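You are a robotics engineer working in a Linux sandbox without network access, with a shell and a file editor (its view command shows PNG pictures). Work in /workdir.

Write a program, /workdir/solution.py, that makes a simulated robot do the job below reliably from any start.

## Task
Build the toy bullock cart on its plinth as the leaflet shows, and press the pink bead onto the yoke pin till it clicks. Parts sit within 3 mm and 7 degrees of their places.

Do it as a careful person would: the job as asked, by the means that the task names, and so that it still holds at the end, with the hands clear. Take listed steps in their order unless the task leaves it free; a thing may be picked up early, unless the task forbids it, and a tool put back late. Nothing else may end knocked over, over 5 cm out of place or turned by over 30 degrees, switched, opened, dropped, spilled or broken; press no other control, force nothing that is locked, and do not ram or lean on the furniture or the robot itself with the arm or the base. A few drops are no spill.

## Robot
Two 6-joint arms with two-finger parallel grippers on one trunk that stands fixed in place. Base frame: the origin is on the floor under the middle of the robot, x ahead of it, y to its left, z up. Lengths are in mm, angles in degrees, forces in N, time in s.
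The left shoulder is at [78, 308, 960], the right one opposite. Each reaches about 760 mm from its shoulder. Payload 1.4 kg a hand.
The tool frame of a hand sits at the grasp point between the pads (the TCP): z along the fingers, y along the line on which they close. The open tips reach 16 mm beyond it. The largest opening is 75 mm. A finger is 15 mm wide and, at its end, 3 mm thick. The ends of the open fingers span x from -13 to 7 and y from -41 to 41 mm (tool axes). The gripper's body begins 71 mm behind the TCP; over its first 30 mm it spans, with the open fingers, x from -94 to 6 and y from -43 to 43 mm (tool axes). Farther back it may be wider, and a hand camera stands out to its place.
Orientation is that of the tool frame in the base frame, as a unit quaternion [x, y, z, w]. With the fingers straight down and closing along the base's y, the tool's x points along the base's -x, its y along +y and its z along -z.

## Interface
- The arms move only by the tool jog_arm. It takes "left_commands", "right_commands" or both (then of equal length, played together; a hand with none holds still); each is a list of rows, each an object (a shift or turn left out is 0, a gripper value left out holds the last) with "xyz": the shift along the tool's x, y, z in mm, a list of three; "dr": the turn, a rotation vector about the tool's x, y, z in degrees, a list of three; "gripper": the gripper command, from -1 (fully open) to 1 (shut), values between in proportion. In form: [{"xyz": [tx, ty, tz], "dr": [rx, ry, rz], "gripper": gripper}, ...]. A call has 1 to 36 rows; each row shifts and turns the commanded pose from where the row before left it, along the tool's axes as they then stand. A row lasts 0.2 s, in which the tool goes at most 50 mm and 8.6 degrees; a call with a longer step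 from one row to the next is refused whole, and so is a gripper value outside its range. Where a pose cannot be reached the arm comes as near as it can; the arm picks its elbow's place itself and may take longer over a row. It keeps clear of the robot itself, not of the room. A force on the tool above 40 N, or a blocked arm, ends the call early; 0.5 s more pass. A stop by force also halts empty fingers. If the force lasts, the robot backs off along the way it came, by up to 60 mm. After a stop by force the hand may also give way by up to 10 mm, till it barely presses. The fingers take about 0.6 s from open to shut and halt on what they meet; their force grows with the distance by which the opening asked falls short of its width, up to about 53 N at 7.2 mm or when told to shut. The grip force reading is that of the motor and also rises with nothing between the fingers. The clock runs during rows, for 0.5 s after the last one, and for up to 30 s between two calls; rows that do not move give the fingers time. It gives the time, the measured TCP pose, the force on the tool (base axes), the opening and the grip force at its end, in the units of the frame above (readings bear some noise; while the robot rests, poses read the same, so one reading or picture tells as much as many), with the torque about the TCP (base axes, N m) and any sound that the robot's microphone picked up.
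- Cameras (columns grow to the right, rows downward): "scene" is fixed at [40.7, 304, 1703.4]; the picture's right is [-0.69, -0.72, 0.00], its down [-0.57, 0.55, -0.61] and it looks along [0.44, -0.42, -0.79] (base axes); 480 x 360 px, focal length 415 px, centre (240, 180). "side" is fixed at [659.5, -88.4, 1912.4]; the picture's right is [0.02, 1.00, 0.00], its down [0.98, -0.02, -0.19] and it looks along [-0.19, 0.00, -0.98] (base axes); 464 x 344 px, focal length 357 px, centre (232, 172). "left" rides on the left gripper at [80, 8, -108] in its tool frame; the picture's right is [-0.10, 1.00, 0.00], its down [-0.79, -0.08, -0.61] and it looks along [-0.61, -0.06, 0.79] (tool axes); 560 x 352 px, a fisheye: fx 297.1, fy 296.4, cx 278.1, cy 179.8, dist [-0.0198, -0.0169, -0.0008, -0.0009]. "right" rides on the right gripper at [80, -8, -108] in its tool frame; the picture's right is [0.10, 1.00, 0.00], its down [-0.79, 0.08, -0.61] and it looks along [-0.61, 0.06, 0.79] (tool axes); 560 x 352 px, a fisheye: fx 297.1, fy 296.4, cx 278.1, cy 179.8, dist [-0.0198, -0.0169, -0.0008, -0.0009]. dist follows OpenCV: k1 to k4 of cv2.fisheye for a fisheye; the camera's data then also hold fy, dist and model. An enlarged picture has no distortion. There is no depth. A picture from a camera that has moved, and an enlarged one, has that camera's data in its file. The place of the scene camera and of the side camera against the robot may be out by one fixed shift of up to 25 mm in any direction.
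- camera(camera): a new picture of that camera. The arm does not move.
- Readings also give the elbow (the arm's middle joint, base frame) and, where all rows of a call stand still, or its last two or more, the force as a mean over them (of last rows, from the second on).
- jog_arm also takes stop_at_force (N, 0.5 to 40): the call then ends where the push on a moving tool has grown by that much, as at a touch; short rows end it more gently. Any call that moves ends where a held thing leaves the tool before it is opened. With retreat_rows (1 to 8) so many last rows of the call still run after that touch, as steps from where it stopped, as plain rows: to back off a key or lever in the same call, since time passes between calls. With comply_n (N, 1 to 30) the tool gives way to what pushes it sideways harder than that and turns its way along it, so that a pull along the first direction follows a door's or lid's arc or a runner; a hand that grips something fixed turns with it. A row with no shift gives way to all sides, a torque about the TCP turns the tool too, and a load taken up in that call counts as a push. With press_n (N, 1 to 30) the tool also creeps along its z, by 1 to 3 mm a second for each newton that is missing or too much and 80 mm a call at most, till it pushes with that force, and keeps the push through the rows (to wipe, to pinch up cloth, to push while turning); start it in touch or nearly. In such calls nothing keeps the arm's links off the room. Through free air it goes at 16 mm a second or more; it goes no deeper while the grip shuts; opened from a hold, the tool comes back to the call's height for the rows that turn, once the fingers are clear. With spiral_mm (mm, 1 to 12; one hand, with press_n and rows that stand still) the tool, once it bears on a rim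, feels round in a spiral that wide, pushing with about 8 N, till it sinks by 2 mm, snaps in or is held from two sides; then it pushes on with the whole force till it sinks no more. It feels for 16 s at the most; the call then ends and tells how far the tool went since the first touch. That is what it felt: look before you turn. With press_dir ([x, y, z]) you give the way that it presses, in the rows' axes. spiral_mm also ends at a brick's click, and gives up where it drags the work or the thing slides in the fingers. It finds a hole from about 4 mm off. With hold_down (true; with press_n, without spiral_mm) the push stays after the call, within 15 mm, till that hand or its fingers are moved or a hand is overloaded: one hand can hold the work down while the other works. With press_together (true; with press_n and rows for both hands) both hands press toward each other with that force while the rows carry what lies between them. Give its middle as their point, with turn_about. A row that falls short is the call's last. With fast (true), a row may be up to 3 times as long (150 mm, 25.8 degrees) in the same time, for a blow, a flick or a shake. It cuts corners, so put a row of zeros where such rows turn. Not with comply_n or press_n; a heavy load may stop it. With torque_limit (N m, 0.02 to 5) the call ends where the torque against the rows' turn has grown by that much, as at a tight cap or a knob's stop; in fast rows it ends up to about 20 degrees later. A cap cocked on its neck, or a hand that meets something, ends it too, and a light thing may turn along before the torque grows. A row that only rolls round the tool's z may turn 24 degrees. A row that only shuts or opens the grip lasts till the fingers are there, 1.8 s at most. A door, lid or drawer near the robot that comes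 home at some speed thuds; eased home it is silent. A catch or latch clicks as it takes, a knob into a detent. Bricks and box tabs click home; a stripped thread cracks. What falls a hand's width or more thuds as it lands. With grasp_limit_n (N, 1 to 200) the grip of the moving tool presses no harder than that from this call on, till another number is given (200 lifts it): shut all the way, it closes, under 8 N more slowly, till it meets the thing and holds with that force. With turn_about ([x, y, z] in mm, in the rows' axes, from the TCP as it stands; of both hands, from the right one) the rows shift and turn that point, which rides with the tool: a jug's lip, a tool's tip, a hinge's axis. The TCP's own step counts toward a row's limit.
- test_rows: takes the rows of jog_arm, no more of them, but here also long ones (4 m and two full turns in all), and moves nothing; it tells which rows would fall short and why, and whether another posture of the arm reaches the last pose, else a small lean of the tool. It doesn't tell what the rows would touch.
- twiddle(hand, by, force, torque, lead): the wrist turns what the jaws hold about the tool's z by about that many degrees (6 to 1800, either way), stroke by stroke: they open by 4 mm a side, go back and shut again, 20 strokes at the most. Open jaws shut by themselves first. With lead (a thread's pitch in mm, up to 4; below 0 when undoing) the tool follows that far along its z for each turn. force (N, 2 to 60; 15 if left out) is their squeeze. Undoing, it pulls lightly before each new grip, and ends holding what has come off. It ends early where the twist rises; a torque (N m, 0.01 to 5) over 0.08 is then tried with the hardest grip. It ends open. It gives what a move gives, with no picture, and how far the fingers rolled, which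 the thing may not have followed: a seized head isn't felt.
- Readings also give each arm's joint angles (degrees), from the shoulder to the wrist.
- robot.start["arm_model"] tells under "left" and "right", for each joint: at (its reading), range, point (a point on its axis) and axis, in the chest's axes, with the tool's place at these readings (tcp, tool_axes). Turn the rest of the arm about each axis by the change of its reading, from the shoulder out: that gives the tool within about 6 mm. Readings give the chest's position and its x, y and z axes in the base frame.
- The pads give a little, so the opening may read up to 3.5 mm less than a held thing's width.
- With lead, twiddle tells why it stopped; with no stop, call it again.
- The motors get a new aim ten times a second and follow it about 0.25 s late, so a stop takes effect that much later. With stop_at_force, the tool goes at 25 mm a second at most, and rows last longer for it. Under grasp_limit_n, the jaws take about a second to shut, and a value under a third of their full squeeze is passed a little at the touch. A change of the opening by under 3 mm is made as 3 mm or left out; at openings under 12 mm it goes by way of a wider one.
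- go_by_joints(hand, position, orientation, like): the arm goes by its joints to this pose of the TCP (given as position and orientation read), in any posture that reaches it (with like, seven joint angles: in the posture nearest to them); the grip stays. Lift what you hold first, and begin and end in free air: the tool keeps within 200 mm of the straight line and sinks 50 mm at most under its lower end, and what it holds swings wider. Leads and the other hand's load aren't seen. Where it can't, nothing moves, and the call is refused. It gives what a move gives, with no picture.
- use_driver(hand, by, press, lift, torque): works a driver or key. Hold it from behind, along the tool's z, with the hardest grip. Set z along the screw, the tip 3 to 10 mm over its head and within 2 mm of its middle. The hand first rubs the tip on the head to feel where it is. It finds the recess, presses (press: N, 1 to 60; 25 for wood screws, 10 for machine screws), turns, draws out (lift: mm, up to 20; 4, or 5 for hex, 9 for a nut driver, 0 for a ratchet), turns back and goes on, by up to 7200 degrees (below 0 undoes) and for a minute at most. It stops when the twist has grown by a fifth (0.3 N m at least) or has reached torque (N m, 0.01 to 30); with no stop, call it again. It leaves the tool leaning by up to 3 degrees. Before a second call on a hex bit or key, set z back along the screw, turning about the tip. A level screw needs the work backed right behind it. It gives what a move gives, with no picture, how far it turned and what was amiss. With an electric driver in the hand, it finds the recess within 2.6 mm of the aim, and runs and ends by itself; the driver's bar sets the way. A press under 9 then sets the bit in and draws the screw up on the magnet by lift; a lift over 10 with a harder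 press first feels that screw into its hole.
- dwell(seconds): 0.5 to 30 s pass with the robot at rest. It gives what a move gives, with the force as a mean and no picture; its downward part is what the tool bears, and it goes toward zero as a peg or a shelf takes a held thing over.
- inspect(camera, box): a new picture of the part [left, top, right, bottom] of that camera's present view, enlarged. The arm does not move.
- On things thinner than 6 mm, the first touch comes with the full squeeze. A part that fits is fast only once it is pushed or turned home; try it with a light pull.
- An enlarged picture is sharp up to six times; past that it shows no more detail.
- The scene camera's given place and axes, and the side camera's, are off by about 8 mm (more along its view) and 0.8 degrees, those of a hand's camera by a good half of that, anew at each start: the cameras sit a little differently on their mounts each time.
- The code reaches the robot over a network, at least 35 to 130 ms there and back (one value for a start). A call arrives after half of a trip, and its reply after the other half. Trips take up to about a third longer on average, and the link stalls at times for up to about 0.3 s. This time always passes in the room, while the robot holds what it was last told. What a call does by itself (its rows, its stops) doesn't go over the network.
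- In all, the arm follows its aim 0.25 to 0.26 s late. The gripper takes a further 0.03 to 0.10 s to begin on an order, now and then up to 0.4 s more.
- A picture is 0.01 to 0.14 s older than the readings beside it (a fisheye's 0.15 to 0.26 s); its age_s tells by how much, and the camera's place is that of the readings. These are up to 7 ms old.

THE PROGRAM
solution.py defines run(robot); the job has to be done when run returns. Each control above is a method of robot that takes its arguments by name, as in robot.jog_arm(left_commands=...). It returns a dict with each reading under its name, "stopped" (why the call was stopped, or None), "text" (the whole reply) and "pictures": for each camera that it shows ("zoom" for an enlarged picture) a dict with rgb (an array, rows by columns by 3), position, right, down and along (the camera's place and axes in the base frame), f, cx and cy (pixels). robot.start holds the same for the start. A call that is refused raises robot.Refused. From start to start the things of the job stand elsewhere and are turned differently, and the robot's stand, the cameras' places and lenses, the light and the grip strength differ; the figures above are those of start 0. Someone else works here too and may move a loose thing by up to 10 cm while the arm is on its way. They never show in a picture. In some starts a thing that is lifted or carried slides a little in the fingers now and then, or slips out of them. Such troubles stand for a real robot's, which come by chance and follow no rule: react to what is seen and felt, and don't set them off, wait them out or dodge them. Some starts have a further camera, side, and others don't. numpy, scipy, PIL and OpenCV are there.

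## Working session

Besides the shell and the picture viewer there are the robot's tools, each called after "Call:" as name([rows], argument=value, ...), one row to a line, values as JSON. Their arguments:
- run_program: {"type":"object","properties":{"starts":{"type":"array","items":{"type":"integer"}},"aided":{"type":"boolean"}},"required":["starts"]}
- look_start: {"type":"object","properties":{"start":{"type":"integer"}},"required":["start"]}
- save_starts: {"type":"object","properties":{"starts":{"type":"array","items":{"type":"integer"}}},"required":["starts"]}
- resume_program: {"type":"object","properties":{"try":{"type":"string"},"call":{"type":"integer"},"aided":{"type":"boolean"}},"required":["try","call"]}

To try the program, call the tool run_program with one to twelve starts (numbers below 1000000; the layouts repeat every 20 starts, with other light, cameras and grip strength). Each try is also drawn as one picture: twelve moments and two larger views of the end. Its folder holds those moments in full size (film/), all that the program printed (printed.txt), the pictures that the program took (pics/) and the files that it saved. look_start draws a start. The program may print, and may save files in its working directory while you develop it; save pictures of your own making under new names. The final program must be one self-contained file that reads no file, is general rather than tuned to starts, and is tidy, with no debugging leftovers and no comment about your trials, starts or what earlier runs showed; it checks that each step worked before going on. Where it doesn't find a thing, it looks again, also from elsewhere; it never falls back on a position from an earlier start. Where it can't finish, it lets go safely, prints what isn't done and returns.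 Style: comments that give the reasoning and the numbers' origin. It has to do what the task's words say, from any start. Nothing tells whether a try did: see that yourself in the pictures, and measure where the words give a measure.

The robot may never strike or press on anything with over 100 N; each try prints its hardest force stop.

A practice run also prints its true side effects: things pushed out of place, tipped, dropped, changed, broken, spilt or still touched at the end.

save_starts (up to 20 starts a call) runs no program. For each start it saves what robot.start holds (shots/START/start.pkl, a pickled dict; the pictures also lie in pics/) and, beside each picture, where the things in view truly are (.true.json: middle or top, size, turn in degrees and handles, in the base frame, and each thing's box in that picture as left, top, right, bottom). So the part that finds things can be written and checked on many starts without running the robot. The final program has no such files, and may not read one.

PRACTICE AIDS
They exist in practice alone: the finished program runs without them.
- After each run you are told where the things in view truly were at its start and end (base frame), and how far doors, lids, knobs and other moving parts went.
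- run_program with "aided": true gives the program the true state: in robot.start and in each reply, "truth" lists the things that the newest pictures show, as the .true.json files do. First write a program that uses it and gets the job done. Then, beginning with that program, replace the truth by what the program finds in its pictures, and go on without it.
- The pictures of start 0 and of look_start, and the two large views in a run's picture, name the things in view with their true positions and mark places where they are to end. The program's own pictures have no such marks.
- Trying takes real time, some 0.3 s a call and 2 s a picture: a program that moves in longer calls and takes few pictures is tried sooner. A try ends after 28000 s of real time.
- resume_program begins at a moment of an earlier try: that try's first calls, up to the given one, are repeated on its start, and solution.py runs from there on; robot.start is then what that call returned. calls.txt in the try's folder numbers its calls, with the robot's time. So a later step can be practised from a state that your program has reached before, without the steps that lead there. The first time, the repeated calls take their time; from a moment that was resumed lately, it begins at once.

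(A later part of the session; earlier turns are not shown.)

```bash
cd /workdir && sed -n 1,135p src/e_world.py
```

```text
# ---------------------------------------------------------------- the things of the job

class Kind:
    """A shape with the ways in which it comes to rest, each as its own direction that then points up (it may be put
    down in the first few, the steady ones), its number of equal positions about z, and where it can be pinched.
    The makeshift pinches are good only for bringing it to a better place. A wheel fits in any position,
    but is alike to the fingers only from spoke to spoke."""

    ROUND = 24

    def __init__(self, shape, rests, steady=1, folds=1, pinches=(), yaws=np.arange(0, 360, 15), flips=(0,), makeshifts=(),
                 spokes=ROUND):
        self.shape, self.pinches, self.makeshifts, self.grasps, self.round = shape, pinches, makeshifts, {}, folds == self.ROUND
        self.copies = np.vstack([turn(Z, np.arange(folds) * 2 * np.pi / folds) @ turn(X, flip * DEG) for flip in flips])
        self.alike = np.arange(len(self.copies)) % (self.ROUND // spokes) == 0
        rests = [inverse(along(up)) if abs(unit(up)[2]) < 1 else turn(X, np.arccos(up[2])) for up in rests]
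        turns = [turn(Z, DEG * yaws[:1 if self.round and abs(rest[2, 2]) > 0.999 else None]) @ rest for rest in rests]
        self.turns, self.steady_turns = np.vstack(turns), np.vstack([some[::2] for some in turns[:steady]])


def lying(degrees):
    """The upward direction of a turned part that lies with its top end raised by that angle."""
    return np.cos(degrees * DEG), 0, np.sin(degrees * DEG)


def pinches_round(axis, point, across, cost=0.0):
    """Pinches (point, line of closing, cost) all round a turned stretch."""
    return [(point, turn(axis, angle * DEG)[:3, :3] @ across, cost) for angle in range(0, 180, 15)]


BY_EDGES = 5     # the cost of such a pinch


def bar_pinches(places, height):
    """A bar is best held by two faces; if the arm can't reach so, two opposite edges will do."""
    return [((x, 0, height / 2), (0, np.cos(angle * DEG), np.sin(angle * DEG)), cost + BY_EDGES * (angle % 90 > 0)) for x, cost in places
            for angle in (0, 90, 12, -12, 22, -22, 32, -32)]


def make_kinds():
    askew, bar, endless, neck = np.arange(-18, 19, 6), [Z, Y, -Y], Kind.ROUND, unit((24.7, 0, 5.1))

    def turned(shape, rests, steady, *heights):
        """A part that lies close by a tray's side can only be taken aslant or, if it is short, by its ends."""
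        aslant = [((0, 0, heights[0][0]), (0, np.cos(angle * DEG), side * np.sin(angle * DEG)), BY_EDGES)
                  for side in (1, -1) for angle in (22, 45, 68)]
        by_ends = [(shape.middle * Z, way, BY_EDGES) for way in (Z, -Z) if shape.reach < 20]
        return Kind(shape, rests, steady, endless, [((0, 0, z), Y, cost) for z, cost in heights], makeshifts=aslant + by_ends)

    # Of a bullock that lies far off, the arm may reach only the upper edge of the base, and that only aslant.
    by_base = [((-2, 5.5 * side, 3.3), (0, side * np.sin(angle * DEG), np.cos(angle * DEG)), BY_EDGES + angle / 5)
               for side in (1, -1) for angle in (25, 38, 48, 56)]
    return {
        'leaflet': Kind(leaflet_shape(), [Z], yaws=askew),
        'left tray': Kind(left_tray_shape(), [Z], yaws=askew),
        'right tray': Kind(right_tray_shape(), [Z], yaws=askew),
        'plinth': Kind(plinth_shape(), [Z], 1, 1, pinches_round(Z, (BED_X + PEG_X, 0, 61), Y), np.arange(0, 360, 10)),
        'bullock': Kind(bullock_shape(), [Z, Y, -Y, (-0.79, 0, 0.62)], 3, 1,
                        [pinch for x in (-24, -12, -3, 8) for pinch in pinches_round(X, (x, 0, BACK), Y, -min(x + 12, 0) / 8)]
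                        + pinches_round(neck, (37, 0, 52.9), Y, 4)[::2] + [((x, y, 3.3), Z, 4) for x in (-2, 30) for y in (-6, 6)]
                        + [((x, y, 17), X if y else Y, 4) for x in (19.9, -24) for y in (-7, 0, 7)], makeshifts=by_base),
        'bed': Kind(bed_shape(), [(-0.09, 0, 1), Z, -Z], 1, 1, [((x, 0, DECK / 2), Y, 0) for x in (-20, 20)]
                    + [pinch for y in (-46, 46) for pinch in pinches_round(Y, (0, y, AXLE_Z), X, 3)]),
        # A wheel is held by the faces of its rim; one that lies flat, by a spoke.
        'wheel': Kind(wheel_shape(), [lying(80), lying(-80), X], 2, endless,
                      [(carry(turn(Z, angle * DEG), 37 * X), Z, 0) for angle in (0, 15, 30)]
                      + [(radius * X, Y, 4) for radius in (19, 22, 25)], flips=(0, 180), spokes=8),
        'linchpin': turned(linchpin_shape(), [lying(0), Z, -Z, lying(22)], 1, (9, 0)),
        'driver': turned(driver_shape(), [lying(0), Z, -Z], 1, (57.5, 0.3), (31, 0), (9, 0.5)),
        'churn': turned(churn_shape(), [lying(-8), Z, -Z, lying(28)], 1, (42.5, 0), (14.5, 0.3)),
        'red stake': turned(stake_shape('red'), [lying(0), Z], 1, (34, 0), (22, 0.2)),
        'yellow stake': turned(stake_shape('yellow'), [lying(0), Z], 1, (34, 0), (22, 0.2)),
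        'rail': Kind(rail_shape(), bar, 3, 2, bar_pinches([(0, 0), (10, 0.3), (30, 1)], 8)),
        # Near the yoke's ends the fingers would wedge between a bullock's hump and horns.
        'yoke': Kind(yoke_shape(), bar, 3, 2, bar_pinches([(0, 0.5), (13, 0), (17, 0.1)], 6.7), makeshifts=bar_pinches([(42, 1)], 6.7)),
        'bead': turned(bead_shape(), [lying(0), Z, lying(78), -Z], 3, (9.5, 0)),
    }


class Thing(Node):
    def __init__(self, world, name):
        self.kind = world.kinds[name]
        super().__init__(world, name, self.kind.shape)
        self.homes = []         # (tray, pose on it): where such a part is kept
        self.seats = []         # (base, pose on it): where it belongs
        self.checked = True     # false while its pose is only a guess from afar
        self.support = 0.0      # the share of its edges that showed when it was last found
        self.merit = 0.0        # how well colours and edges matched then: about 1 for a plain match, under 0.4 for a chance one
        self.large = self.shape.reach > 140         # plinth, trays and leaflet, which can only stand flat on the table
        self.good = world.GOOD - 0.08 * (name in ('bullock', 'plinth', 'bed'))      # many of their edges are faint
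        self.grips = []         # (hand, grasp): how it has been taken so far
        self.must_click = name == 'bead'        # till the click has been heard

    def jolt(self, size):
        """Allows for a push: what lies loose slides and turns; what is held or fitted may tilt, too."""
        if self.parent is None:
            level = 0.03 if self.large else 0.4
            self.loosen(size * np.array([level, level, 1]) * 150 / (60 + self.shape.reach), size * np.array([2.5, 2.5, level]))
        else:
            self.loosen(2.5 * size, 1.2 * size)


class World(Belief):
    """All things on the table, and how they are found in pictures."""

    def __init__(self):
        super().__init__()
        self.kinds, self.hands = make_kinds(), []
        self.table = Node(self, 'table')
        self.leaflet, self.left_tray, self.right_tray, self.plinth = (
            Thing(self, name) for name in ('leaflet', 'left tray', 'right tray', 'plinth'))

        left, right, across = self.left_tray, self.right_tray, turn(Z, -90 * DEG)
        self.parts = []
        for name, tray, pose in (
                [('bed', left, shift(BED_AT) @ across)]
                + [('wheel', left, shift(place) @ along(X)) for place in WHEELS_AT]
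                + [('red stake' if 0 < k < 5 else 'yellow stake', right, shift(place)) for k, place in enumerate(STAKES_AT)]
                + [('rail', right, shift(place) @ across) for place in RAILS_AT] + [('yoke', right, shift(YOKE_AT) @ across)]):
            self.parts.append(Thing(self, name))
            self.parts[-1].homes = [(tray, pose)]
            self.parts[-1].put(tray, pose, 1.5, np.array([1.2, 1.2, 0.4]))
        self.bed, self.racked = self.parts[0], list(self.parts)
        self.plinth_place, self.plinth_stops = np.eye(4), []        # where it is to stand, and where it may on the way
        for name, tray, holes in (('bullock', None, []), ('bullock', None, []), ('driver', right, RIGHT_HOLES),
                                  ('churn', right, RIGHT_HOLES), ('bead', None, []), ('linchpin', left, LEFT_HOLES),
                                  ('linchpin', left, LEFT_HOLES)):
            self.parts.append(Thing(self, name))
            self.parts[-1].homes = [(tray, shift(*hole, 0)) for hole in holes]

    def named(self, name):
        return [part for part in self.parts if part.name == name]
```

```bash
cd /workdir && cat src/b_parts.py
```

```text
# ---------------------------------------------------------------- what things look like
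# Sizes in mm, measured in enlarged pictures of the parts.

# Usual colour (RGB), and how much brightness and hue vary with the light (as logarithms).
PAINTS = {
    'unknown': (90, 90, 90, 1.2, 0.6),
    'table': (82, 102, 119, 0.4, 0.1),
    'tray': (157, 119, 79, 0.3, 0.09),
    'maroon': (84, 42, 34, 0.35, 0.15),
    'black': (30, 22, 20, 0.5, 0.17),
    'hole': (50, 26, 13, 0.5, 0.4),
    'peg': (165, 128, 86, 0.35, 0.11),
    'orange': (215, 113, 44, 0.25, 0.2),
    'red': (130, 42, 28, 0.35, 0.28),
    'yellow': (160, 118, 33, 0.35, 0.27),
    'green': (50, 92, 49, 0.35, 0.2),
    'blue': (49, 69, 119, 0.35, 0.2),
    'pink': (176, 68, 107, 0.35, 0.2),
    'white': (186, 175, 159, 0.3, 0.08),
    'paper': (180, 170, 159, 0.3, 0.08),
    'brass': (100, 80, 42, 0.5, 0.22),
    'skin': (145, 85, 50, 0.3, 0.15),
    'grey': (66, 63, 62, 0.6, 0.08),
}
PAINT_NUMBER = {name: number for number, name in enumerate(PAINTS)}

TABLE_TOP = 740
TRAY_HEIGHT = 16
PLINTH_HALF = np.array([138, 64])
SLAB, POST_TOP = ~15.50, ~66.00          # heights of the plinth's top and of its posts
POCKET_X, POCKET_Y, POCKET_FLOOR = ~62.00, ~38.00, ~9.50
BED_X = ~-71.60                        # where the middle of the bed lies on the plinth
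PEG_X = ~51.40                         # the plinth's pegs, from the middle of the bed
DECK, DECK_HALF = ~8.98, np.array([60, 30])       # thickness of the bed, and half its length and width
STAKE_X, STAKE_Y, RIDER_X = ~43.98, ~22.50, ~22.01
AXLE_Z, PIN_Y = ~-7.65, ~59.42            # the axle's height, and the cross holes in it
HUB, BOLSTER = ~9.90, ~30.08             # half the length of a hub, and of the block that it rests against
YOKE_X, POLE_TOP, SEAT_TOP = ~165.10, ~8.35, ~14.24
STAKE_TOP = ~39.83
BACK = ~47.55                          # height of the axis of a bullock's body


def peg(length, radius=2.5):
    """The profile of a peg with a pointed end, up to the shoulder at height 0."""
    return [(0, -length, 'peg'), (~1.38, -length, 'peg'), (radius, ~1.46 - length, 'peg'), (radius, 0, 'peg')]


def plinth_shape():
    (long, wide), half_x, half_y = PLINTH_HALF, ~35.50, ~13.50
    back, front = POCKET_X - half_x, POCKET_X + half_x
    solids = [box('maroon', (-long, back), (-wide, wide), (0, SLAB)), box('maroon', (front, long), (-wide, wide), (0, SLAB)),
              box('maroon', (back, front), (-wide, wide), (0, POCKET_FLOOR))]
    for ys in ((-wide, -POCKET_Y - half_y), (half_y - POCKET_Y, POCKET_Y - half_y), (POCKET_Y + half_y, wide)):
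        solids.append(box('maroon', (back, front), ys, (POCKET_FLOOR, SLAB)))
    for side, zs in itertools.product((1, -1), ((~0.08, ~1.70), (~10.88, ~12.29))):       # lines of the painted band
        solids.append(box('peg', (-135, 135), (side * wide, side * (wide + 0.05)), zs))
    for x in (BED_X - PEG_X, BED_X + PEG_X):
        solids.append(Lathe('black', [(~9.19, SLAB), (~7.63, ~21.39), (~5.84, ~39.26), (~7.64, ~58.57), (~7.95, POST_TOP),
                                      (2.6, POST_TOP), (2.6, ~73.13, 'peg'), (1.5, 74.7, 'peg'), (0, 74.7, 'peg')], shift(x, 0, 0)))
    solids.append(Lathe('black', [(~6.29, SLAB), (~4.41, ~22.24), (~2.87, ~38.53), (~4.60, ~58.88), (~5.61, POST_TOP), (0, POST_TOP)],
                        shift(BED_X + YOKE_X, 0, 0)))
    return Shape(solids, 1.5, 3)


def bed_shape():
    (long, wide), pole, block, seat, stub, pin = DECK_HALF, ~5.12, ~7.51, ~3.01, ~4.87, ~2.46
    solids = [box('orange', (-long, long), (-wide, wide), (0, DECK)),
              box('orange', (long, 234 - long), (-pole, pole), (0, POLE_TOP)),
              box('maroon', (-block, block), (-BOLSTER, BOLSTER), (~-15.82, 0)),
              box('peg', (YOKE_X - seat, YOKE_X + seat), (-seat, seat), (POLE_TOP, SEAT_TOP)),
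              Lathe('peg', [(pin, SEAT_TOP), (pin, ~23.26), (1.6, 25), (0, 25)], shift(YOKE_X, 0, 0))]
    for side in (1, -1):
        solids += [Lathe('peg', [(stub, BOLSTER), (stub, ~68.39), (3, 71), (0, 71)], along(side * Y, (0, 0, AXLE_Z))),
                   mouth((0, side * PIN_Y, AXLE_Z + stub - 0.1), ~2.08)]
        solids += [mouth((x, y, DECK), ~2.91) for x, y in ((side * PEG_X, 0), (side * RIDER_X, 0), (0, side * STAKE_Y),
                                                        (STAKE_X, side * STAKE_Y), (-STAKE_X, side * STAKE_Y))]
    return Shape(solids)


def wheel_shape():
    inner, side, tyre, outer, bore, nose, belly = ~33.83, ~3.97, ~2.99, ~41.34, ~6.40, ~8.27, ~10.69
    shoulder, lip = ~2.41, ~40.26
    solids = [Lathe('red', [(inner, -side), (lip, -side), (outer, -tyre), (outer, tyre, 'black'), (lip, side), (inner, side),
                            (inner, -side)]),
              Lathe('green', [(bore, -HUB), (nose, -HUB), (belly, -shoulder), (belly, shoulder), (nose, HUB), (bore, HUB),
                              (bore, -HUB)])]
    for angle in np.arange(8) * 45 * DEG:
        way = np.array([np.cos(angle), np.sin(angle), 0])
        solids.append(rod('yellow', 10 * way, inner * way, ~2.17))
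    return Shape(solids, 1.5)


def linchpin_shape():
    pin, length, top = ~1.88, ~10.96, ~18.18
    return Shape([Lathe('brass', [(0, -length), (~0.42, -length), (pin, ~-9.94), (pin, 0), (~4.73, 0), (~5.62, ~1.41), (~5.93, ~13.45),
                                  (~3.97, top), (0, top)])], 0.6, 1.5)


def stake_shape(paint):
    return Shape([Lathe(paint, peg(9) + [
        (~5.78, 0), (~5.82, ~3.99), (~4.70, ~7.69, 'black'), (~5.61, ~11.70), (~5.86, ~26.07), (~4.90, ~31.95), (~5.48, ~35.53, 'black'),
        (~5.53, ~35.59), (~6.02, STAKE_TOP), (~2.39, STAKE_TOP), (~2.59, ~48.97, 'peg'), (~0.62, 52, 'peg'), (0, 52, 'peg')])], 0.8, 2)


def churn_shape():
    return Shape([Lathe('blue', peg(9) + [
        (~7.89, 0), (~12.12, ~5.63), (~13.70, ~13.89), (~13.38, ~16.99, 'white'), (~12.13, ~21.99), (~5.98, ~30.43), (~6.81, ~35.01),
        (~9.11, ~39.53), (~9.47, ~45.95), (0, 47)])])


def driver_shape():
    top = ~64.45
    return Shape([Lathe('white', peg(9) + [
        (~10.92, 0), (~11.96, ~5.98), (~10.42, ~20.04), (~10.28, ~23.86, 'pink'), (~10.98, ~34.04), (~4.96, ~40.92), (~7.18, ~43.78, 'skin'),
        (~7.97, ~53.33, 'skin'), (~8.98, ~53.08, 'pink'), (~12.15, ~57.24, 'pink'), (~9.76, top, 'pink'), (0, top, 'pink')])])


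def bead_shape():
    top = ~19.07
    return Shape([Lathe('pink', [(0, 0), (~2.69, 0, 'hole'), (~6.39, 0), (~7.58, ~3.48), (~7.47, ~13.99), (~6.07, ~15.77), (~3.43, top),
                                 (0, top)])], 0.6, 1.5)


def rail_shape():
    return Shape([box('green', (-56, 56), (-6, 6), (0, 8))] + [mouth((x, 0, 8), ~2.75) for x in (-STAKE_X, 0, STAKE_X)])


def yoke_shape():
    long, wide, high, hole = ~57.81, ~5.70, ~6.67, ~3.33
    return Shape([box('blue', (-long, long), (-wide, wide), (0, high)), box('hole', (-hole, hole), (-hole, hole), (high, high + 0.04))])


def bullock_shape():
    long, wide, base = ~34.40, ~13.03, ~6.64
    solids = [box('green', (-long, long), (-wide, wide), (0, base)),
              Lathe('white', [(0, ~-37.72), (~7.62, ~-36.77), (~12.35, ~-31.29), (~13.70, ~-17.76), (~14.11, ~-15.85, 'yellow'),
                              (~14.15, ~2.20, 'red'), (~13.64, ~4.06, 'yellow'), (~13.68, ~17.03), (~12.15, ~24.72), (0, ~37.16)],
                    along(X, (0, 0, BACK))),
              ball('white', (~13.16, 0, ~62.35), ~7.78),
              rod('white', (~20.85, 0, ~49.59), (~45.58, 0, ~54.70), ~7.92, ~7.30),
              Lathe('white', [(0, ~-1.93), (~3.97, 0), (~8.46, ~7.07), (~5.07, ~23.40), (~4.36, ~27.40, 'black'), (0, 24, 'black')],
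                    along((1, 0, ~-0.62), (~44.94, 0, ~60.72))),
              rod('black', (~-39.39, 0, ~49.51), (~-39.58, 0, ~25.95), 1.3)]
    for side in (1, -1):
        horn = [(~48.12, side * ~4.40, ~62.57), (~48.11, side * ~10.83, ~68.79), (~48.07, side * ~11.20, ~77.50), (~49.17, side * ~6.34, 85)]
        solids += [rod('orange', horn[i], horn[i + 1], 2.6 - 0.6 * i, 2 - 0.6 * i) for i in range(3)]
        solids += [Lathe('white', [(~3.75, base), (~3.55, ~10.47, 'black'), (~2.95, ~19.56), (~5.59, 42)], shift(x, side * ~6.98, 0))
                   for x in (~19.90, ~-24.00)]
    return Shape(solids, 1.3)


# The trays: origin in the middle of the top; x runs from the near edge to the far one.
LEFT_HOLES = [(~-110.05, ~65.11), (~-110.04, ~0.04)]
RIGHT_HOLES = [(~-85.12, ~-49.90), (~-85.26, ~-108.16)]
BED_AT = (65, 60, 20)
WHEELS_AT = [(-50, 65.5, 29.2), (-50, -59.5, 29.2)]
STAKES_AT = [(x, y, 0) for x in (-105.5, -55.5) for y in (105, 55, 5)]       # the first and the last are yellow
RAILS_AT = [(-0.5, 63, 8), (44.5, 63, 8)]
YOKE_AT = (89.5, 63.5, 8)
TRAY_HALF = np.array([140, 135])


def tray_shape(holes, radius, battens):
    return Shape([box('tray', *np.outer(TRAY_HALF, (-1, 1)), (-TRAY_HEIGHT, 0))] + [mouth((x, y, 0), radius) for x, y in holes]
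                 + [box('tray', xs, (y - 3, y + 3), (0, height)) for xs, y, height in battens], 2, 4)


def left_tray_shape():
    return tray_shape(LEFT_HOLES, ~2.48, [((~29.78, ~100.30), y, BED_AT[2]) for y in (~26.59, ~97.05)])


def right_tray_shape():
    return tray_shape(RIGHT_HOLES, ~3.26, [((~-18.69, ~108.78), y, YOKE_AT[2]) for y in (~40.96, ~85.80)])


# A finger in tool axes, with its pad at y = 0. Each level is z, then the spans in x and in y.
FINGER = np.array([(-71, -85, 7, 3, 23), (-56.2, -69.3, 8.5, 3.2, 22.5), (-12.8, -31.8, 8, 0.85, 5.9), (14.6, -7.2, 7, 0, 2.4),
                   (16, -3.4, 4.7, 0, 1.8)])


def finger_spans(z):
    return [np.interp(z, FINGER[:, 0], span) for span in FINGER.T[1:]]


def finger_shape(side):
    rings = [[(x, side * y, level[0]) for x in level[1:3] for y in level[3:]] for level in FINGER]
    return Shape([Block('grey', low + high) for low, high in zip(rings, rings[1:])], 1, 3)


def palm_shape():
    """The gripper's body, with the camera on its stalk and the motor that rolls it."""
    return Shape([box('grey', (-94, 6), (-50, 50), (-90, -71)), rod('grey', (-44, 0, -90), (-44, 0, -200), 29),
                  box('grey', (-20, 76), (-9, 9), (-124, -114))], 8, 8)


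def leaflet_shape():
    """A board that leans back on a stand. The origin is the middle of its lower edge."""
    wide, back, high = ~210.00, ~143.00, ~270.00
    return Shape([Block('paper', [(x + thick, y, z) for x, z in ((0, 0), (back, high)) for thick in (0, 3) for y in (-wide, wide)]),
                  box('paper', (3, ~190.00), (-wide, wide), (0, 3))], 4, 8)
```

```bash
cd /workdir && awk -F'[][ ]' '$2>=985 && $2<=1420' runs/034_start61/log.txt | grep -v "trim\| led " | cut -c1-210 | head -120
```

```text
[987 2009/2521]     look right j0 wheel 0.69 plint 0.76
[987 2009/2521]    unsure wheel 0.69 [[0.6, -0.1, 3.5]] 0
[989 2014/2529]     look right j0 wheel 0.76 plint 0.75
[989 2014/2529]    unsure wheel 0.76 [[0.7, -0.2, 3.2]] 1
[991 2021/2541]     look left j0 wheel 0.80 plint 0.86
[991 2021/2541]    unsure wheel 0.8 [[0.1, -0.2, 3.5]] 0
[991 2021/2541] CHECKPOINT 991 16
[991 2021/2579]    tightness [4.6, 7.5]
[991 2021/2579] pick yoke right cost 13.9 direct w 13.1 at [ 628. -252.  780.] z [ 0.32  0.35 -0.88] grasp [-13.  -5.  15.] q [  4.  59.  64.  35.  19. -94.]
[991 2021/2579]    opening 0.0 [5.18 9.   7.04 6.53]
[993 2055/2622]     look right j0 yoke 0.79
[995 2058/2628]     look right j0 yoke 0.69
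[1007 2074/2661]     look right j0 yoke 0.71
[1015 2085/2683]     look right j0 yoke 0.69
[1022 2095/2704]       nudge blocked [ 0.   0.1 -0.8  1.3 -0.1 -0. ]
[1027 2100/2718]     look right j0 yoke 0.69
[1029 2103/2724] TROUBLE the fingers do not get round the yoke
[1033 2112/2744]     look right j0 bed 0.74 wheel 0.80 wheel 0.79 stake 0.65 stake 0.71 stake 0.70 stake 0.64 stake 0.71 rail 0.83 rail 0.86 bullo 0.78 bullo 0.81 drive 0.81 churn 0.66 plint 0.83 linch 0.74
[1033 2112/2744]    unsure wheel 0.8 [[0.2, 0.2, 2.9]] 1
[1035 2116/2755]     look left j0 wheel 0.72 stake 0.74 plint 0.66
[1035 2116/2755]    unsure wheel 0.72 [[0.7, -0.2, 3.3]] 0
[1038 2126/2774]     look right j0 wheel 0.75 plint 0.80
[1038 2126/2774]    unsure wheel 0.75 [[0.6, -0.2, 3.3]] 0
[1040 2133/2788]     look left j0 wheel 0.75 plint 0.76
[1040 2133/2788]    unsure wheel 0.75 [[0.8, 0.1, 3.3]] 0
[1042 2137/2799]     look right j0 wheel 0.75 plint 0.78
[1042 2137/2799]    unsure wheel 0.75 [[0.7, -0.2, 3.2]] 0
[1042 2137/2799] CHECKPOINT 1042 16
[1044 2143/2810]     look right j0 
[1044 2143/2811]     find yoke True (array([ 636., -265.,  767.]), array([0.  , 0.01, 1.  ])) ['2687 0.77 101', '2674 0.69 59']
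[1044 2143/2859]    tightness [6.4, 7.6]
[1044 2143/2859] pick yoke right cost 17.2 direct w 13.1 at [ 631. -249.  778.] z [ 0.36  0.13 -0.93] grasp [-16.  -4.  14.] q [-1. 64. 57. 37.  8. 82.]
[1044 2143/2859]    opening 4.0 [6.71 6.13 8.   6.9 ]
[1046 2175/2899]     look right j0 yoke 0.80
[1048 2177/2905]     look right j0 yoke 0.66
[1064 2199/2948]     look right j0 yoke 0.72
[1071 2208/2968]     look right j0 yoke 0.73
[1087 2229/3011]     look right j0 yoke 0.70
[1089 2232/3017] TROUBLE the fingers do not get round the yoke
[1093 2241/3040]     look right j0 bed 0.69 wheel 0.69 wheel 0.72 stake 0.70 stake 0.65 stake 0.78 stake 0.69 stake 0.71 stake 0.69 rail 0.73 rail 0.73 bullo 0.67 bullo 0.78 drive 0.73 churn 0.48 plint 0.79
[1093 2241/3040]    unsure wheel 0.69 [[0.5, -0.1, 3.7]] 0
[1093 2241/3040]    unsure churn 0.48 [[-0.3, 0.2, -0.8]] 1
[1095 2249/3054]     look left j0 wheel 0.79 churn 0.68 plint 0.82 linch 0.82
[1095 2249/3054]    unsure wheel 0.79 [[0.2, -0.3, 3.1]] 0
[1097 2254/3064]     look right j0 wheel 0.74 plint 0.75
[1097 2254/3064]    unsure wheel 0.74 [[0.6, -0.2, 3.2]] 0
[1099 2260/3074]     look left j0 wheel 0.73 churn 0.45 plint 0.79
[1099 2260/3074]    unsure wheel 0.73 [[0.9, 0.1, 3.3]] 0
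[1101 2264/3083]     look right j0 wheel 0.74 plint 0.80
[1101 2264/3083]    unsure wheel 0.74 [[0.6, -0.1, 3.2]] 0
[1101 2264/3083] CHECKPOINT 1101 16
[1103 2269/3092]     look right j0 
[1103 2269/3093]     find yoke True (array([ 634., -264.,  767.]), array([0.03, 0.01, 1.  ])) ['1625 0.76 56', '1518 0.75 55']
[1103 2269/3136]    tightness [5.0, 6.8]
[1103 2269/3136] pick yoke right cost 15.2 direct w 13.1 at [ 628. -249.  780.] z [ 0.33  0.14 -0.93] grasp [-16.  -5.  16.] q [  8.  60.  64.  35.   5. -90.]
[1103 2269/3136]    opening 0.0 [5.65 6.64 8.38 7.32]
[1105 2304/3175]     look right j0 yoke 0.80
[1107 2306/3179]     look right j0 yoke 0.73
[1109 2310/3183]       nudge blocked [ 0.1  0.   1.  -1.7  1.7  0.1]
[1118 2320/3197]     look right j0 yoke 0.71
[1126 2329/3211]     look right j0 yoke 0.72
[1133 2337/3225]     look right j0 yoke 0.72
[1135 2340/3230] TROUBLE the fingers do not get round the yoke
[1139 2349/3247]     look right j0 bed 0.75 wheel 0.78 wheel 0.75 stake 0.73 stake 0.69 stake 0.72 stake 0.70 stake 0.81 rail 0.82 rail 0.81 bullo 0.77 bullo 0.81 drive 0.82 churn 0.71 plint 0.87 linch 0.75
[1139 2349/3247]    unsure wheel 0.78 [[0.1, 0.3, 2.6]] 1
[1141 2353/3256]     look left j0 wheel 0.79 stake 0.73 plint 0.74
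[1141 2353/3256]    unsure wheel 0.79 [[0.7, -0.1, 3.3]] 0
[1143 2358/3265]     look right j0 wheel 0.75 plint 0.79
[1143 2358/3265]    unsure wheel 0.75 [[0.7, -0.2, 3.2]] 0
[1146 2369/3282]     look right j0 wheel 0.68 plint 0.80
[1146 2369/3282]    unsure wheel 0.68 [[0.6, -0.2, 3.6]] 0
[1148 2375/3293]     look right j0 wheel 0.75 plint 0.77
[1148 2375/3293]    unsure wheel 0.75 [[0.7, -0.3, 3.2]] 0
[1148 2375/3293] CHECKPOINT 1148 16
[1150 2380/3300]     look right j0 
[1150 2380/3301]     find yoke True (array([ 635., -264.,  767.]), array([0.02, 0.02, 1.  ])) ['2646 0.79 106', '2639 0.80 105']
[1150 2380/3348]    tightness [6.0, 7.8]
[1150 2380/3348] pick yoke right cost 17.9 direct w 13.1 at [ 631. -253.  776.] z [ 0.26  0.51 -0.82] grasp [-11.  -4.  13.] q [  0.  63.  59.  40.  31. -98.]
[1150 2380/3348]    opening 4.0 [ 6.93  6.54  8.64 10.88]
[1152 2415/3377]     look right j0 yoke 0.74
[1154 2418/3381]     look right j0 yoke 0.63
[1170 2439/3412]     look right j0 yoke 0.78
[1186 2461/3443]     look right j0 yoke 0.76
[1190 2467/3452]       nudge blocked [-0.5  0.   0.3  0.5 -1.6  0. ]
[1194 2470/3460]     look right j0 yoke 0.75
[1196 2474/3465] TROUBLE the fingers do not get round the yoke
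[1200 2482/3484]     look right j0 bed 0.69 wheel 0.77 wheel 0.76 stake 0.68 stake 0.74 stake 0.73 stake 0.87 rail 0.79 rail 0.85 bullo 0.74 bullo 0.79 drive 0.80 churn 0.61 plint 0.76 linch 0.74
[1200 2482/3484]    unsure wheel 0.77 [[-0.3, 0.2, 2.5]] 1
[1202 2490/3495]     look left j0 wheel 0.78 stake 0.73 stake 0.78 plint 0.69
[1202 2490/3495]    unsure wheel 0.78 [[0.7, -0.1, 3.2]] 0
[1204 2496/3504]     look right j0 wheel 0.73 plint 0.79
[1204 2496/3504]    unsure wheel 0.73 [[0.6, -0.1, 3.2]] 0
[1206 2500/3512]     look left j0 wheel 0.76 plint 0.85
[1206 2500/3512]    unsure wheel 0.76 [[0.3, -0.3, 3.3]] 0
[1208 2505/3518]     look right j0 wheel 0.76 plint 0.73
[1208 2505/3518]    unsure wheel 0.76 [[0.7, -0.4, 3.2]] 0
[1208 2505/3519] CHECKPOINT 1208 16
[1210 2511/3527]     look right j0 
[1210 2511/3528]     find yoke True (array([ 636., -258.,  769.]), array([ 0.05, -0.01,  1.  ])) ['2375 0.77 86', '2691 0.77 86']
[1210 2511/3565]    tightness [5.1, 6.5]
[1210 2511/3565] pick yoke right cost 16.3 direct w 13.1 at [ 631. -243.  777.] z [ 0.31  0.16 -0.94] grasp [-16.  -3.  11.] q [  9.  60.  66.  32.   6. -91.]
[1210 2511/3565]    opening 0.0 [5.85 7.51 7.34 8.36]
[1212 2546/3594]     look right j0 yoke 0.79
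[1214 2549/3599]     look right j0 yoke 0.70
[1224 2562/3617]     look right j0 yoke 0.69
[1240 2582/3651]     look right j0 yoke 0.80
[1256 2603/3685]     look right j0 yoke 0.82
[1258 2606/3689] TROUBLE the fingers do not get round the yoke
[1262 2615/3704]     look left j0 bed 0.78 wheel 0.82 wheel 0.76 stake 0.78 stake 0.77 stake 0.76 stake 0.84 stake 0.72 stake 0.79 rail 0.86 rail 0.75 bullo 0.78 bullo 0.80 drive 0.82 churn 0.69 plint 0.72 linc
[1262 2615/3704]    unsure wheel 0.82 [[-0.2, -0.8, 2.7]] 0
[1264 2620/3712]     look right j0 wheel 0.72 bead 0.36 plint 0.77
[1264 2620/3712]    unsure wheel 0.72 [[0.6, -0.2, 3.3]] 0
[1267 2631/3726]     look left j0 wheel 0.74 drive 0.44 plint 0.78
[1267 2631/3726]    unsure wheel 0.74 [[0.8, 0.0, 3.4]] 1
[1269 2635/3733]     look left j0 wheel 0.75 churn 0.45 plint 0.80
[1269 2635/3733]    unsure wheel 0.75 [[0.8, 0.0, 3.3]] 0
[1271 2642/3744]     look right j0 wheel 0.75 plint 0.82
[1271 2642/3744]    unsure wheel 0.75 [[0.6, -0.1, 3.1]] 0
[1271 2642/3744] CHECKPOINT 1271 16
[1273 2648/3751]     look right j0 
```

```bash
cd /workdir && sed -n 95,305p src/a_geometry.py
```

```text
class Lathe:
    """A turned solid. The profile runs from bottom to top as (radius, height[, paint up to here])."""

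    def __init__(self, paint, profile, pose=np.eye(4)):
        self.pose, self.paints = pose, []
        for point in profile[1:]:
            self.paints.append(PAINT_NUMBER[point[2] if len(point) > 2 else paint])
        self.profile = np.array([point[:2] for point in profile], float)


class Block:
    """The convex hull of some corners."""

    def __init__(self, paint, corners):
        self.paint, self.corners = PAINT_NUMBER[paint], np.array(corners, float)


def box(paint, xs, ys, zs):
    return Block(paint, list(itertools.product(xs, ys, zs)))


def rod(paint, start, end, radius, end_radius=None):
    length = np.linalg.norm(np.subtract(end, start))
    return Lathe(paint, [(0, 0), (radius, 0), (end_radius or radius, length), (0, length)],
                 along(np.subtract(end, start), start))


def ball(paint, centre, radius, length=None, axis=Z):
    arc = np.linspace(0, np.pi, 9)
    return Lathe(paint, list(zip(radius * np.sin(arc), -(length or radius) * np.cos(arc))), along(axis, centre))


def mouth(centre, radius, axis=Z):
    """A hole as it looks from outside: a dark disc that lies just on the surface."""
    return Lathe('hole', [(radius, 0), (radius, 0.03), (0, 0.04)], along(axis, centre))


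def steps(length, spacing, least=1):
    """Fractions that divide a length evenly."""
    count = max(least, int(length / spacing + 0.63))
    return (np.arange(count) + 0.5) / count


class Shape:
    """A rigid set of solids, laid out for ray casting, for finding its edges and for clearance checks."""

    def __init__(self, solids, spacing=1.0, grain=2.5):
        self.spacing, self.grain = spacing, grain
        self.cones, self.planes, self.blocks, self.creases, self.flanks, self.skin = [], [], [], [], [], []
        for solid in solids:
            (self.add_lathe if isinstance(solid, Lathe) else self.add_block)(solid)
        self.cones = np.reshape(self.cones, (-1, 12))     # base, axis, radius, its growth, height, paint, reach, side
        self.planes = np.reshape(self.planes, (-1, 16, 4))
        self.blocks = np.reshape(self.blocks, (-1, 5))    # middle, reach, paint
        self.creases = np.vstack(self.creases)            # point, tangent, both normals, sharp or not, spacing
        self.flanks = np.vstack(self.flanks + [np.zeros((0, 11))])   # point of the axis, axis, radius, normal, side, spacing
        skin = np.vstack(self.skin)
        self.points, self.normals, self.paints = skin[:, :3], skin[:, 3:6], skin[:, 6].astype(int)
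        self.middle = (self.points.min(0) + self.points.max(0)) / 2
        self.reach = np.linalg.norm(self.points - self.middle, axis=1).max() + grain
        # A golden-ratio sequence: any share of the edge points picked by it is spread evenly.
        self.lots = np.arange(len(self.creases) + len(self.flanks)) * 0.6180339887 % 1
        self.extremes = self.points[np.unique(np.argmax(self.points @ SPREAD_OUT.T, 0))]
        self.faces = {}

    def add_lathe(self, lathe):
        x, y, axis = lathe.pose[:3, :3].T
        origin, profile = lathe.pose[:3, 3], lathe.profile
        spans = np.diff(profile, axis=0)
        normals = unit(spans[:, ::-1] * [1, -1])

        def ring(radius, spacing, least, phase=0.0):
            angles = 2 * np.pi * (steps(2 * np.pi * radius, spacing, least) + phase)
            return np.outer(np.cos(angles), x) + np.outer(np.sin(angles), y)

        for i, ((radius, height), (wider, higher), (outward, upward)) in enumerate(zip(profile, spans, normals)):
            base, length, paint = origin + height * axis, np.hypot(wider, higher), lathe.paints[i]
            rise = higher if abs(higher) > 0.01 else 0.01      # a flat face is a very low cone
            reach = np.hypot(max(radius, radius + wider), higher / 2)
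            self.cones.append([*base, *axis, radius, wider, rise, paint, reach, 1])
            for t in steps(length, self.grain):
                out = ring(radius + t * wider, self.grain, 3, 0.37 * t)
                self.skin.append(np.c_[base + t * higher * axis + (radius + t * wider) * out,
                                       outward * out + upward * axis, np.full(len(out), paint)])
            if abs(outward) > 0.2 and length > 0.2:
                ts = steps(length, self.spacing)
                self.flanks += [np.array([[*(base + t * higher * axis), *axis, radius + t * wider, outward, upward,
                                           side, length / len(ts)] for t in ts]) for side in (1, -1)]
            if radius > 0 and (i > 0 or np.allclose(profile[0], profile[-1])):
                out = ring(radius, self.spacing, 16)
                sharp = normals[i - 1] @ normals[i] < np.cos(28 * DEG) or lathe.paints[i - 1] != paint
                self.creases.append(np.c_[base + radius * out, np.cross(axis, out),
                                          normals[i - 1, 0] * out + normals[i - 1, 1] * axis, outward * out + upward * axis,
                                          np.tile([sharp, 2 * np.pi * radius / len(out)], (len(out), 1))])

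    def add_block(self, block):
        corners, hull = block.corners, ConvexHull(block.corners)
        faces = {}
        for plane in hull.equations:
            faces[tuple(np.flatnonzero(abs(corners @ plane[:3] + plane[3]) < 1e-6))] = plane
        faces = sorted(faces.items())
        self.planes.append(np.array([faces[i % len(faces)][1] for i in range(16)]))
        middle = corners.mean(0)
        self.blocks.append([*middle, np.linalg.norm(corners - middle, axis=1).max(), block.paint])
        for (one, plane), (other, next_plane) in itertools.combinations(faces, 2):
            ends = corners[sorted(set(one) & set(other))]
            if len(ends) == 2:
                length = np.linalg.norm(ends[1] - ends[0])
                ts = steps(length, self.spacing)
                sharp = plane[:3] @ next_plane[:3] < np.cos(28 * DEG)
                self.creases.append(np.c_[ends[0] + np.outer(ts, ends[1] - ends[0]), np.tile(
                    [*unit(ends[1] - ends[0]), *plane[:3], *next_plane[:3], sharp, length / len(ts)], (len(ts), 1))])
                ts = steps(length, self.grain)
                self.skin.append(np.c_[ends[0] + np.outer(ts, ends[1] - ends[0]), np.tile(
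                    [*unit(plane[:3] + next_plane[:3]), block.paint], (len(ts), 1))])
        for members, plane in faces:
            face = along(plane[:3], corners[members[0]])
            flat = carry(inverse(face), corners[list(members)])
            low, size = flat.min(0), np.ptp(flat, axis=0)
            grid = np.meshgrid(*[low[k] + size[k] * steps(size[k], self.grain) for k in (0, 1)], [0])
            points = carry(face, np.stack(grid, -1).reshape(-1, 3))
            points = points[(points @ hull.equations[:, :3].T + hull.equations[:, 3]).max(1) < 1e-6]
            self.skin.append(np.c_[points, np.tile([*plane[:3], block.paint], (len(points), 1))])

    def outline(self, eye):
        """Points and tangents of all edges, whether each may show from the eye, and the length it stands for."""
        c, f = self.creases, self.flanks
        one, other = dot(eye - c[:, :3], c[:, 6:9]) > 0, dot(eye - c[:, :3], c[:, 9:12]) > 0
        shows = (one != other) | (one & (c[:, 12] > 0))
        # A cone's silhouette lies where its normal is square to the line of sight.
        axis, radius, outward, upward, side = f[:, 3:6], f[:, 6], f[:, 7], f[:, 8], f[:, 9]
        height = dot(eye - f[:, :3], axis)
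        toward = eye - f[:, :3] - height[:, None] * axis
        cos = (radius - upward * height / outward) / (np.linalg.norm(toward, axis=1) + 1e-9)
        sin = side * np.sqrt(np.clip(1 - cos * cos, 0, 1))
        out = cos[:, None] * unit(toward) + sin[:, None] * np.cross(axis, unit(toward))
        return (np.vstack([c[:, :3], f[:, :3] + radius[:, None] * out]),
                np.vstack([c[:, 3:6], outward[:, None] * axis - upward[:, None] * out]),
                np.r_[shows, abs(cos) < 0.98], np.r_[c[:, 13], f[:, 10]])

    def face(self, way):
        """What shows from afar in one of the SPREAD_OUT directions: 100 points, their paints and the area."""
        if way not in self.faces:
            view = along(SPREAD_OUT[way], self.middle)
            flat, eye = carry(inverse(view), self.extremes), carry(view, 3000 * Z)
            low, size = flat.min(0)[:2], np.ptp(flat, axis=0)[:2]
            grid = low + size * np.c_[np.arange(500) * 0.6180339887 % 1, steps(500, 1)]
            rays = unit(carry(view, np.c_[grid, np.zeros(500)]) - eye)
            distance, owner, paint, _ = Stage([(self, np.eye(4))], eye).cast(rays)
            hits = np.flatnonzero(owner == 0) if owner.max() == 0 else np.zeros(1, int)
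            some = hits[(steps(100, 1) * len(hits)).astype(int)]
            self.faces[way] = eye + distance[some, None] * rays[some], paint[some], size.prod() * len(hits) / 500
        return self.faces[way]


class Stage:
    """Placed shapes as seen from one eye; tells what rays from that eye meet first."""

    NEAR = 25       # what is nearer than this is the camera's own housing

    def __init__(self, placed, eye):
        cones, planes, blocks = [], [], []
        for number, (shape, pose) in enumerate(placed):
            rotation, position = pose[:3, :3], pose[:3, 3] - eye
            c, b, normals = shape.cones, shape.blocks, shape.planes[..., :3] @ rotation.T
            cones.append(np.c_[c[:, :3] @ rotation.T + position, c[:, 3:6] @ rotation.T, c[:, 6:11], np.full(len(c), number)])
            planes.append(np.dstack([normals, shape.planes[..., 3] - normals @ position]))
            blocks.append(np.c_[b[:, :3] @ rotation.T + position, b[:, 3:], np.full(len(b), number)])
        self.cones, self.planes, self.blocks = np.vstack(cones), np.vstack(planes), np.vstack(blocks)

    @staticmethod
    def near_pairs(rays, middles, reaches):
        """The rays and solids for which the ray meets the solid's bounding ball."""
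        square = dot(middles, middles) - reaches ** 2
        least = np.where(square > 0, np.sqrt(abs(square)), -1e9)
        return np.nonzero(rays @ middles.T > least)

    def cast(self, rays):
        """For each unit ray: distance, number of the shape (-1 for none), paint and normal."""
        c = self.cones
        i, k = self.near_pairs(rays, c[:, :3] + c[:, 3:6] * c[:, 8:9] / 2, c[:, 10])
        c, d = c[k], rays[i]
        base, axis, slope = c[:, :3], c[:, 3:6], c[:, 7] / c[:, 8]
        z0, z1 = -dot(base, axis), dot(d, axis)
        r0, r1 = c[:, 6] + slope * z0, slope * z1
        qa, qb, qc = 1 - z1 * z1 - r1 * r1, -dot(base, d) - z0 * z1 - r0 * r1, dot(base, base) - z0 * z0 - r0 * r0
        square = qb * qb - qa * qc
        ts = (np.array([[1], [-1]]) * np.sqrt(abs(square)) - qb) / (qa + 1e-15)
        share = (z0 + ts * z1) / c[:, 8]
        t = np.where((square > 0) & (share >= 0) & (share <= 1) & (ts > self.NEAR), ts, np.inf).min(0)
        hit = np.isfinite(t)
        c, t, i, axis = c[hit], t[hit], i[hit], axis[hit]
        out = t[:, None] * d[hit] - c[:, :3]
        out = unit(out - dot(out, axis)[:, None] * axis)
        hits = [np.c_[i, t, c[:, 11], c[:, 9], unit(c[:, 8:9] * out - c[:, 7:8] * axis)]]

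        i, k = self.near_pairs(rays, self.blocks[:, :3], self.blocks[:, 3])
        planes = self.planes[k]
        facing = dot(planes[..., :3], rays[i, None]) + 1e-12
        ts = -planes[..., 3] / facing
        entries = np.where(facing < 0, ts, -np.inf)
        t = entries.max(1)
        hit = (t < np.where(facing > 0, ts, np.inf).min(1)) & (t > self.NEAR)
        hits.append(np.c_[i, t, self.blocks[k, 5], self.blocks[k, 4], planes[np.arange(len(k)), entries.argmax(1), :3]][hit])

        hits = np.vstack(hits)
        hits = hits[np.argsort(hits[:, 1])]
        which, first = np.unique(hits[:, 0].astype(int), return_index=True)
        result = np.tile([1e5, -1, 0, 0, 0, 0], (len(rays), 1))
        result[which] = hits[first, 1:]
        return result[:, 0], result[:, 1].astype(int), result[:, 2].astype(int), result[:, 3:]
```

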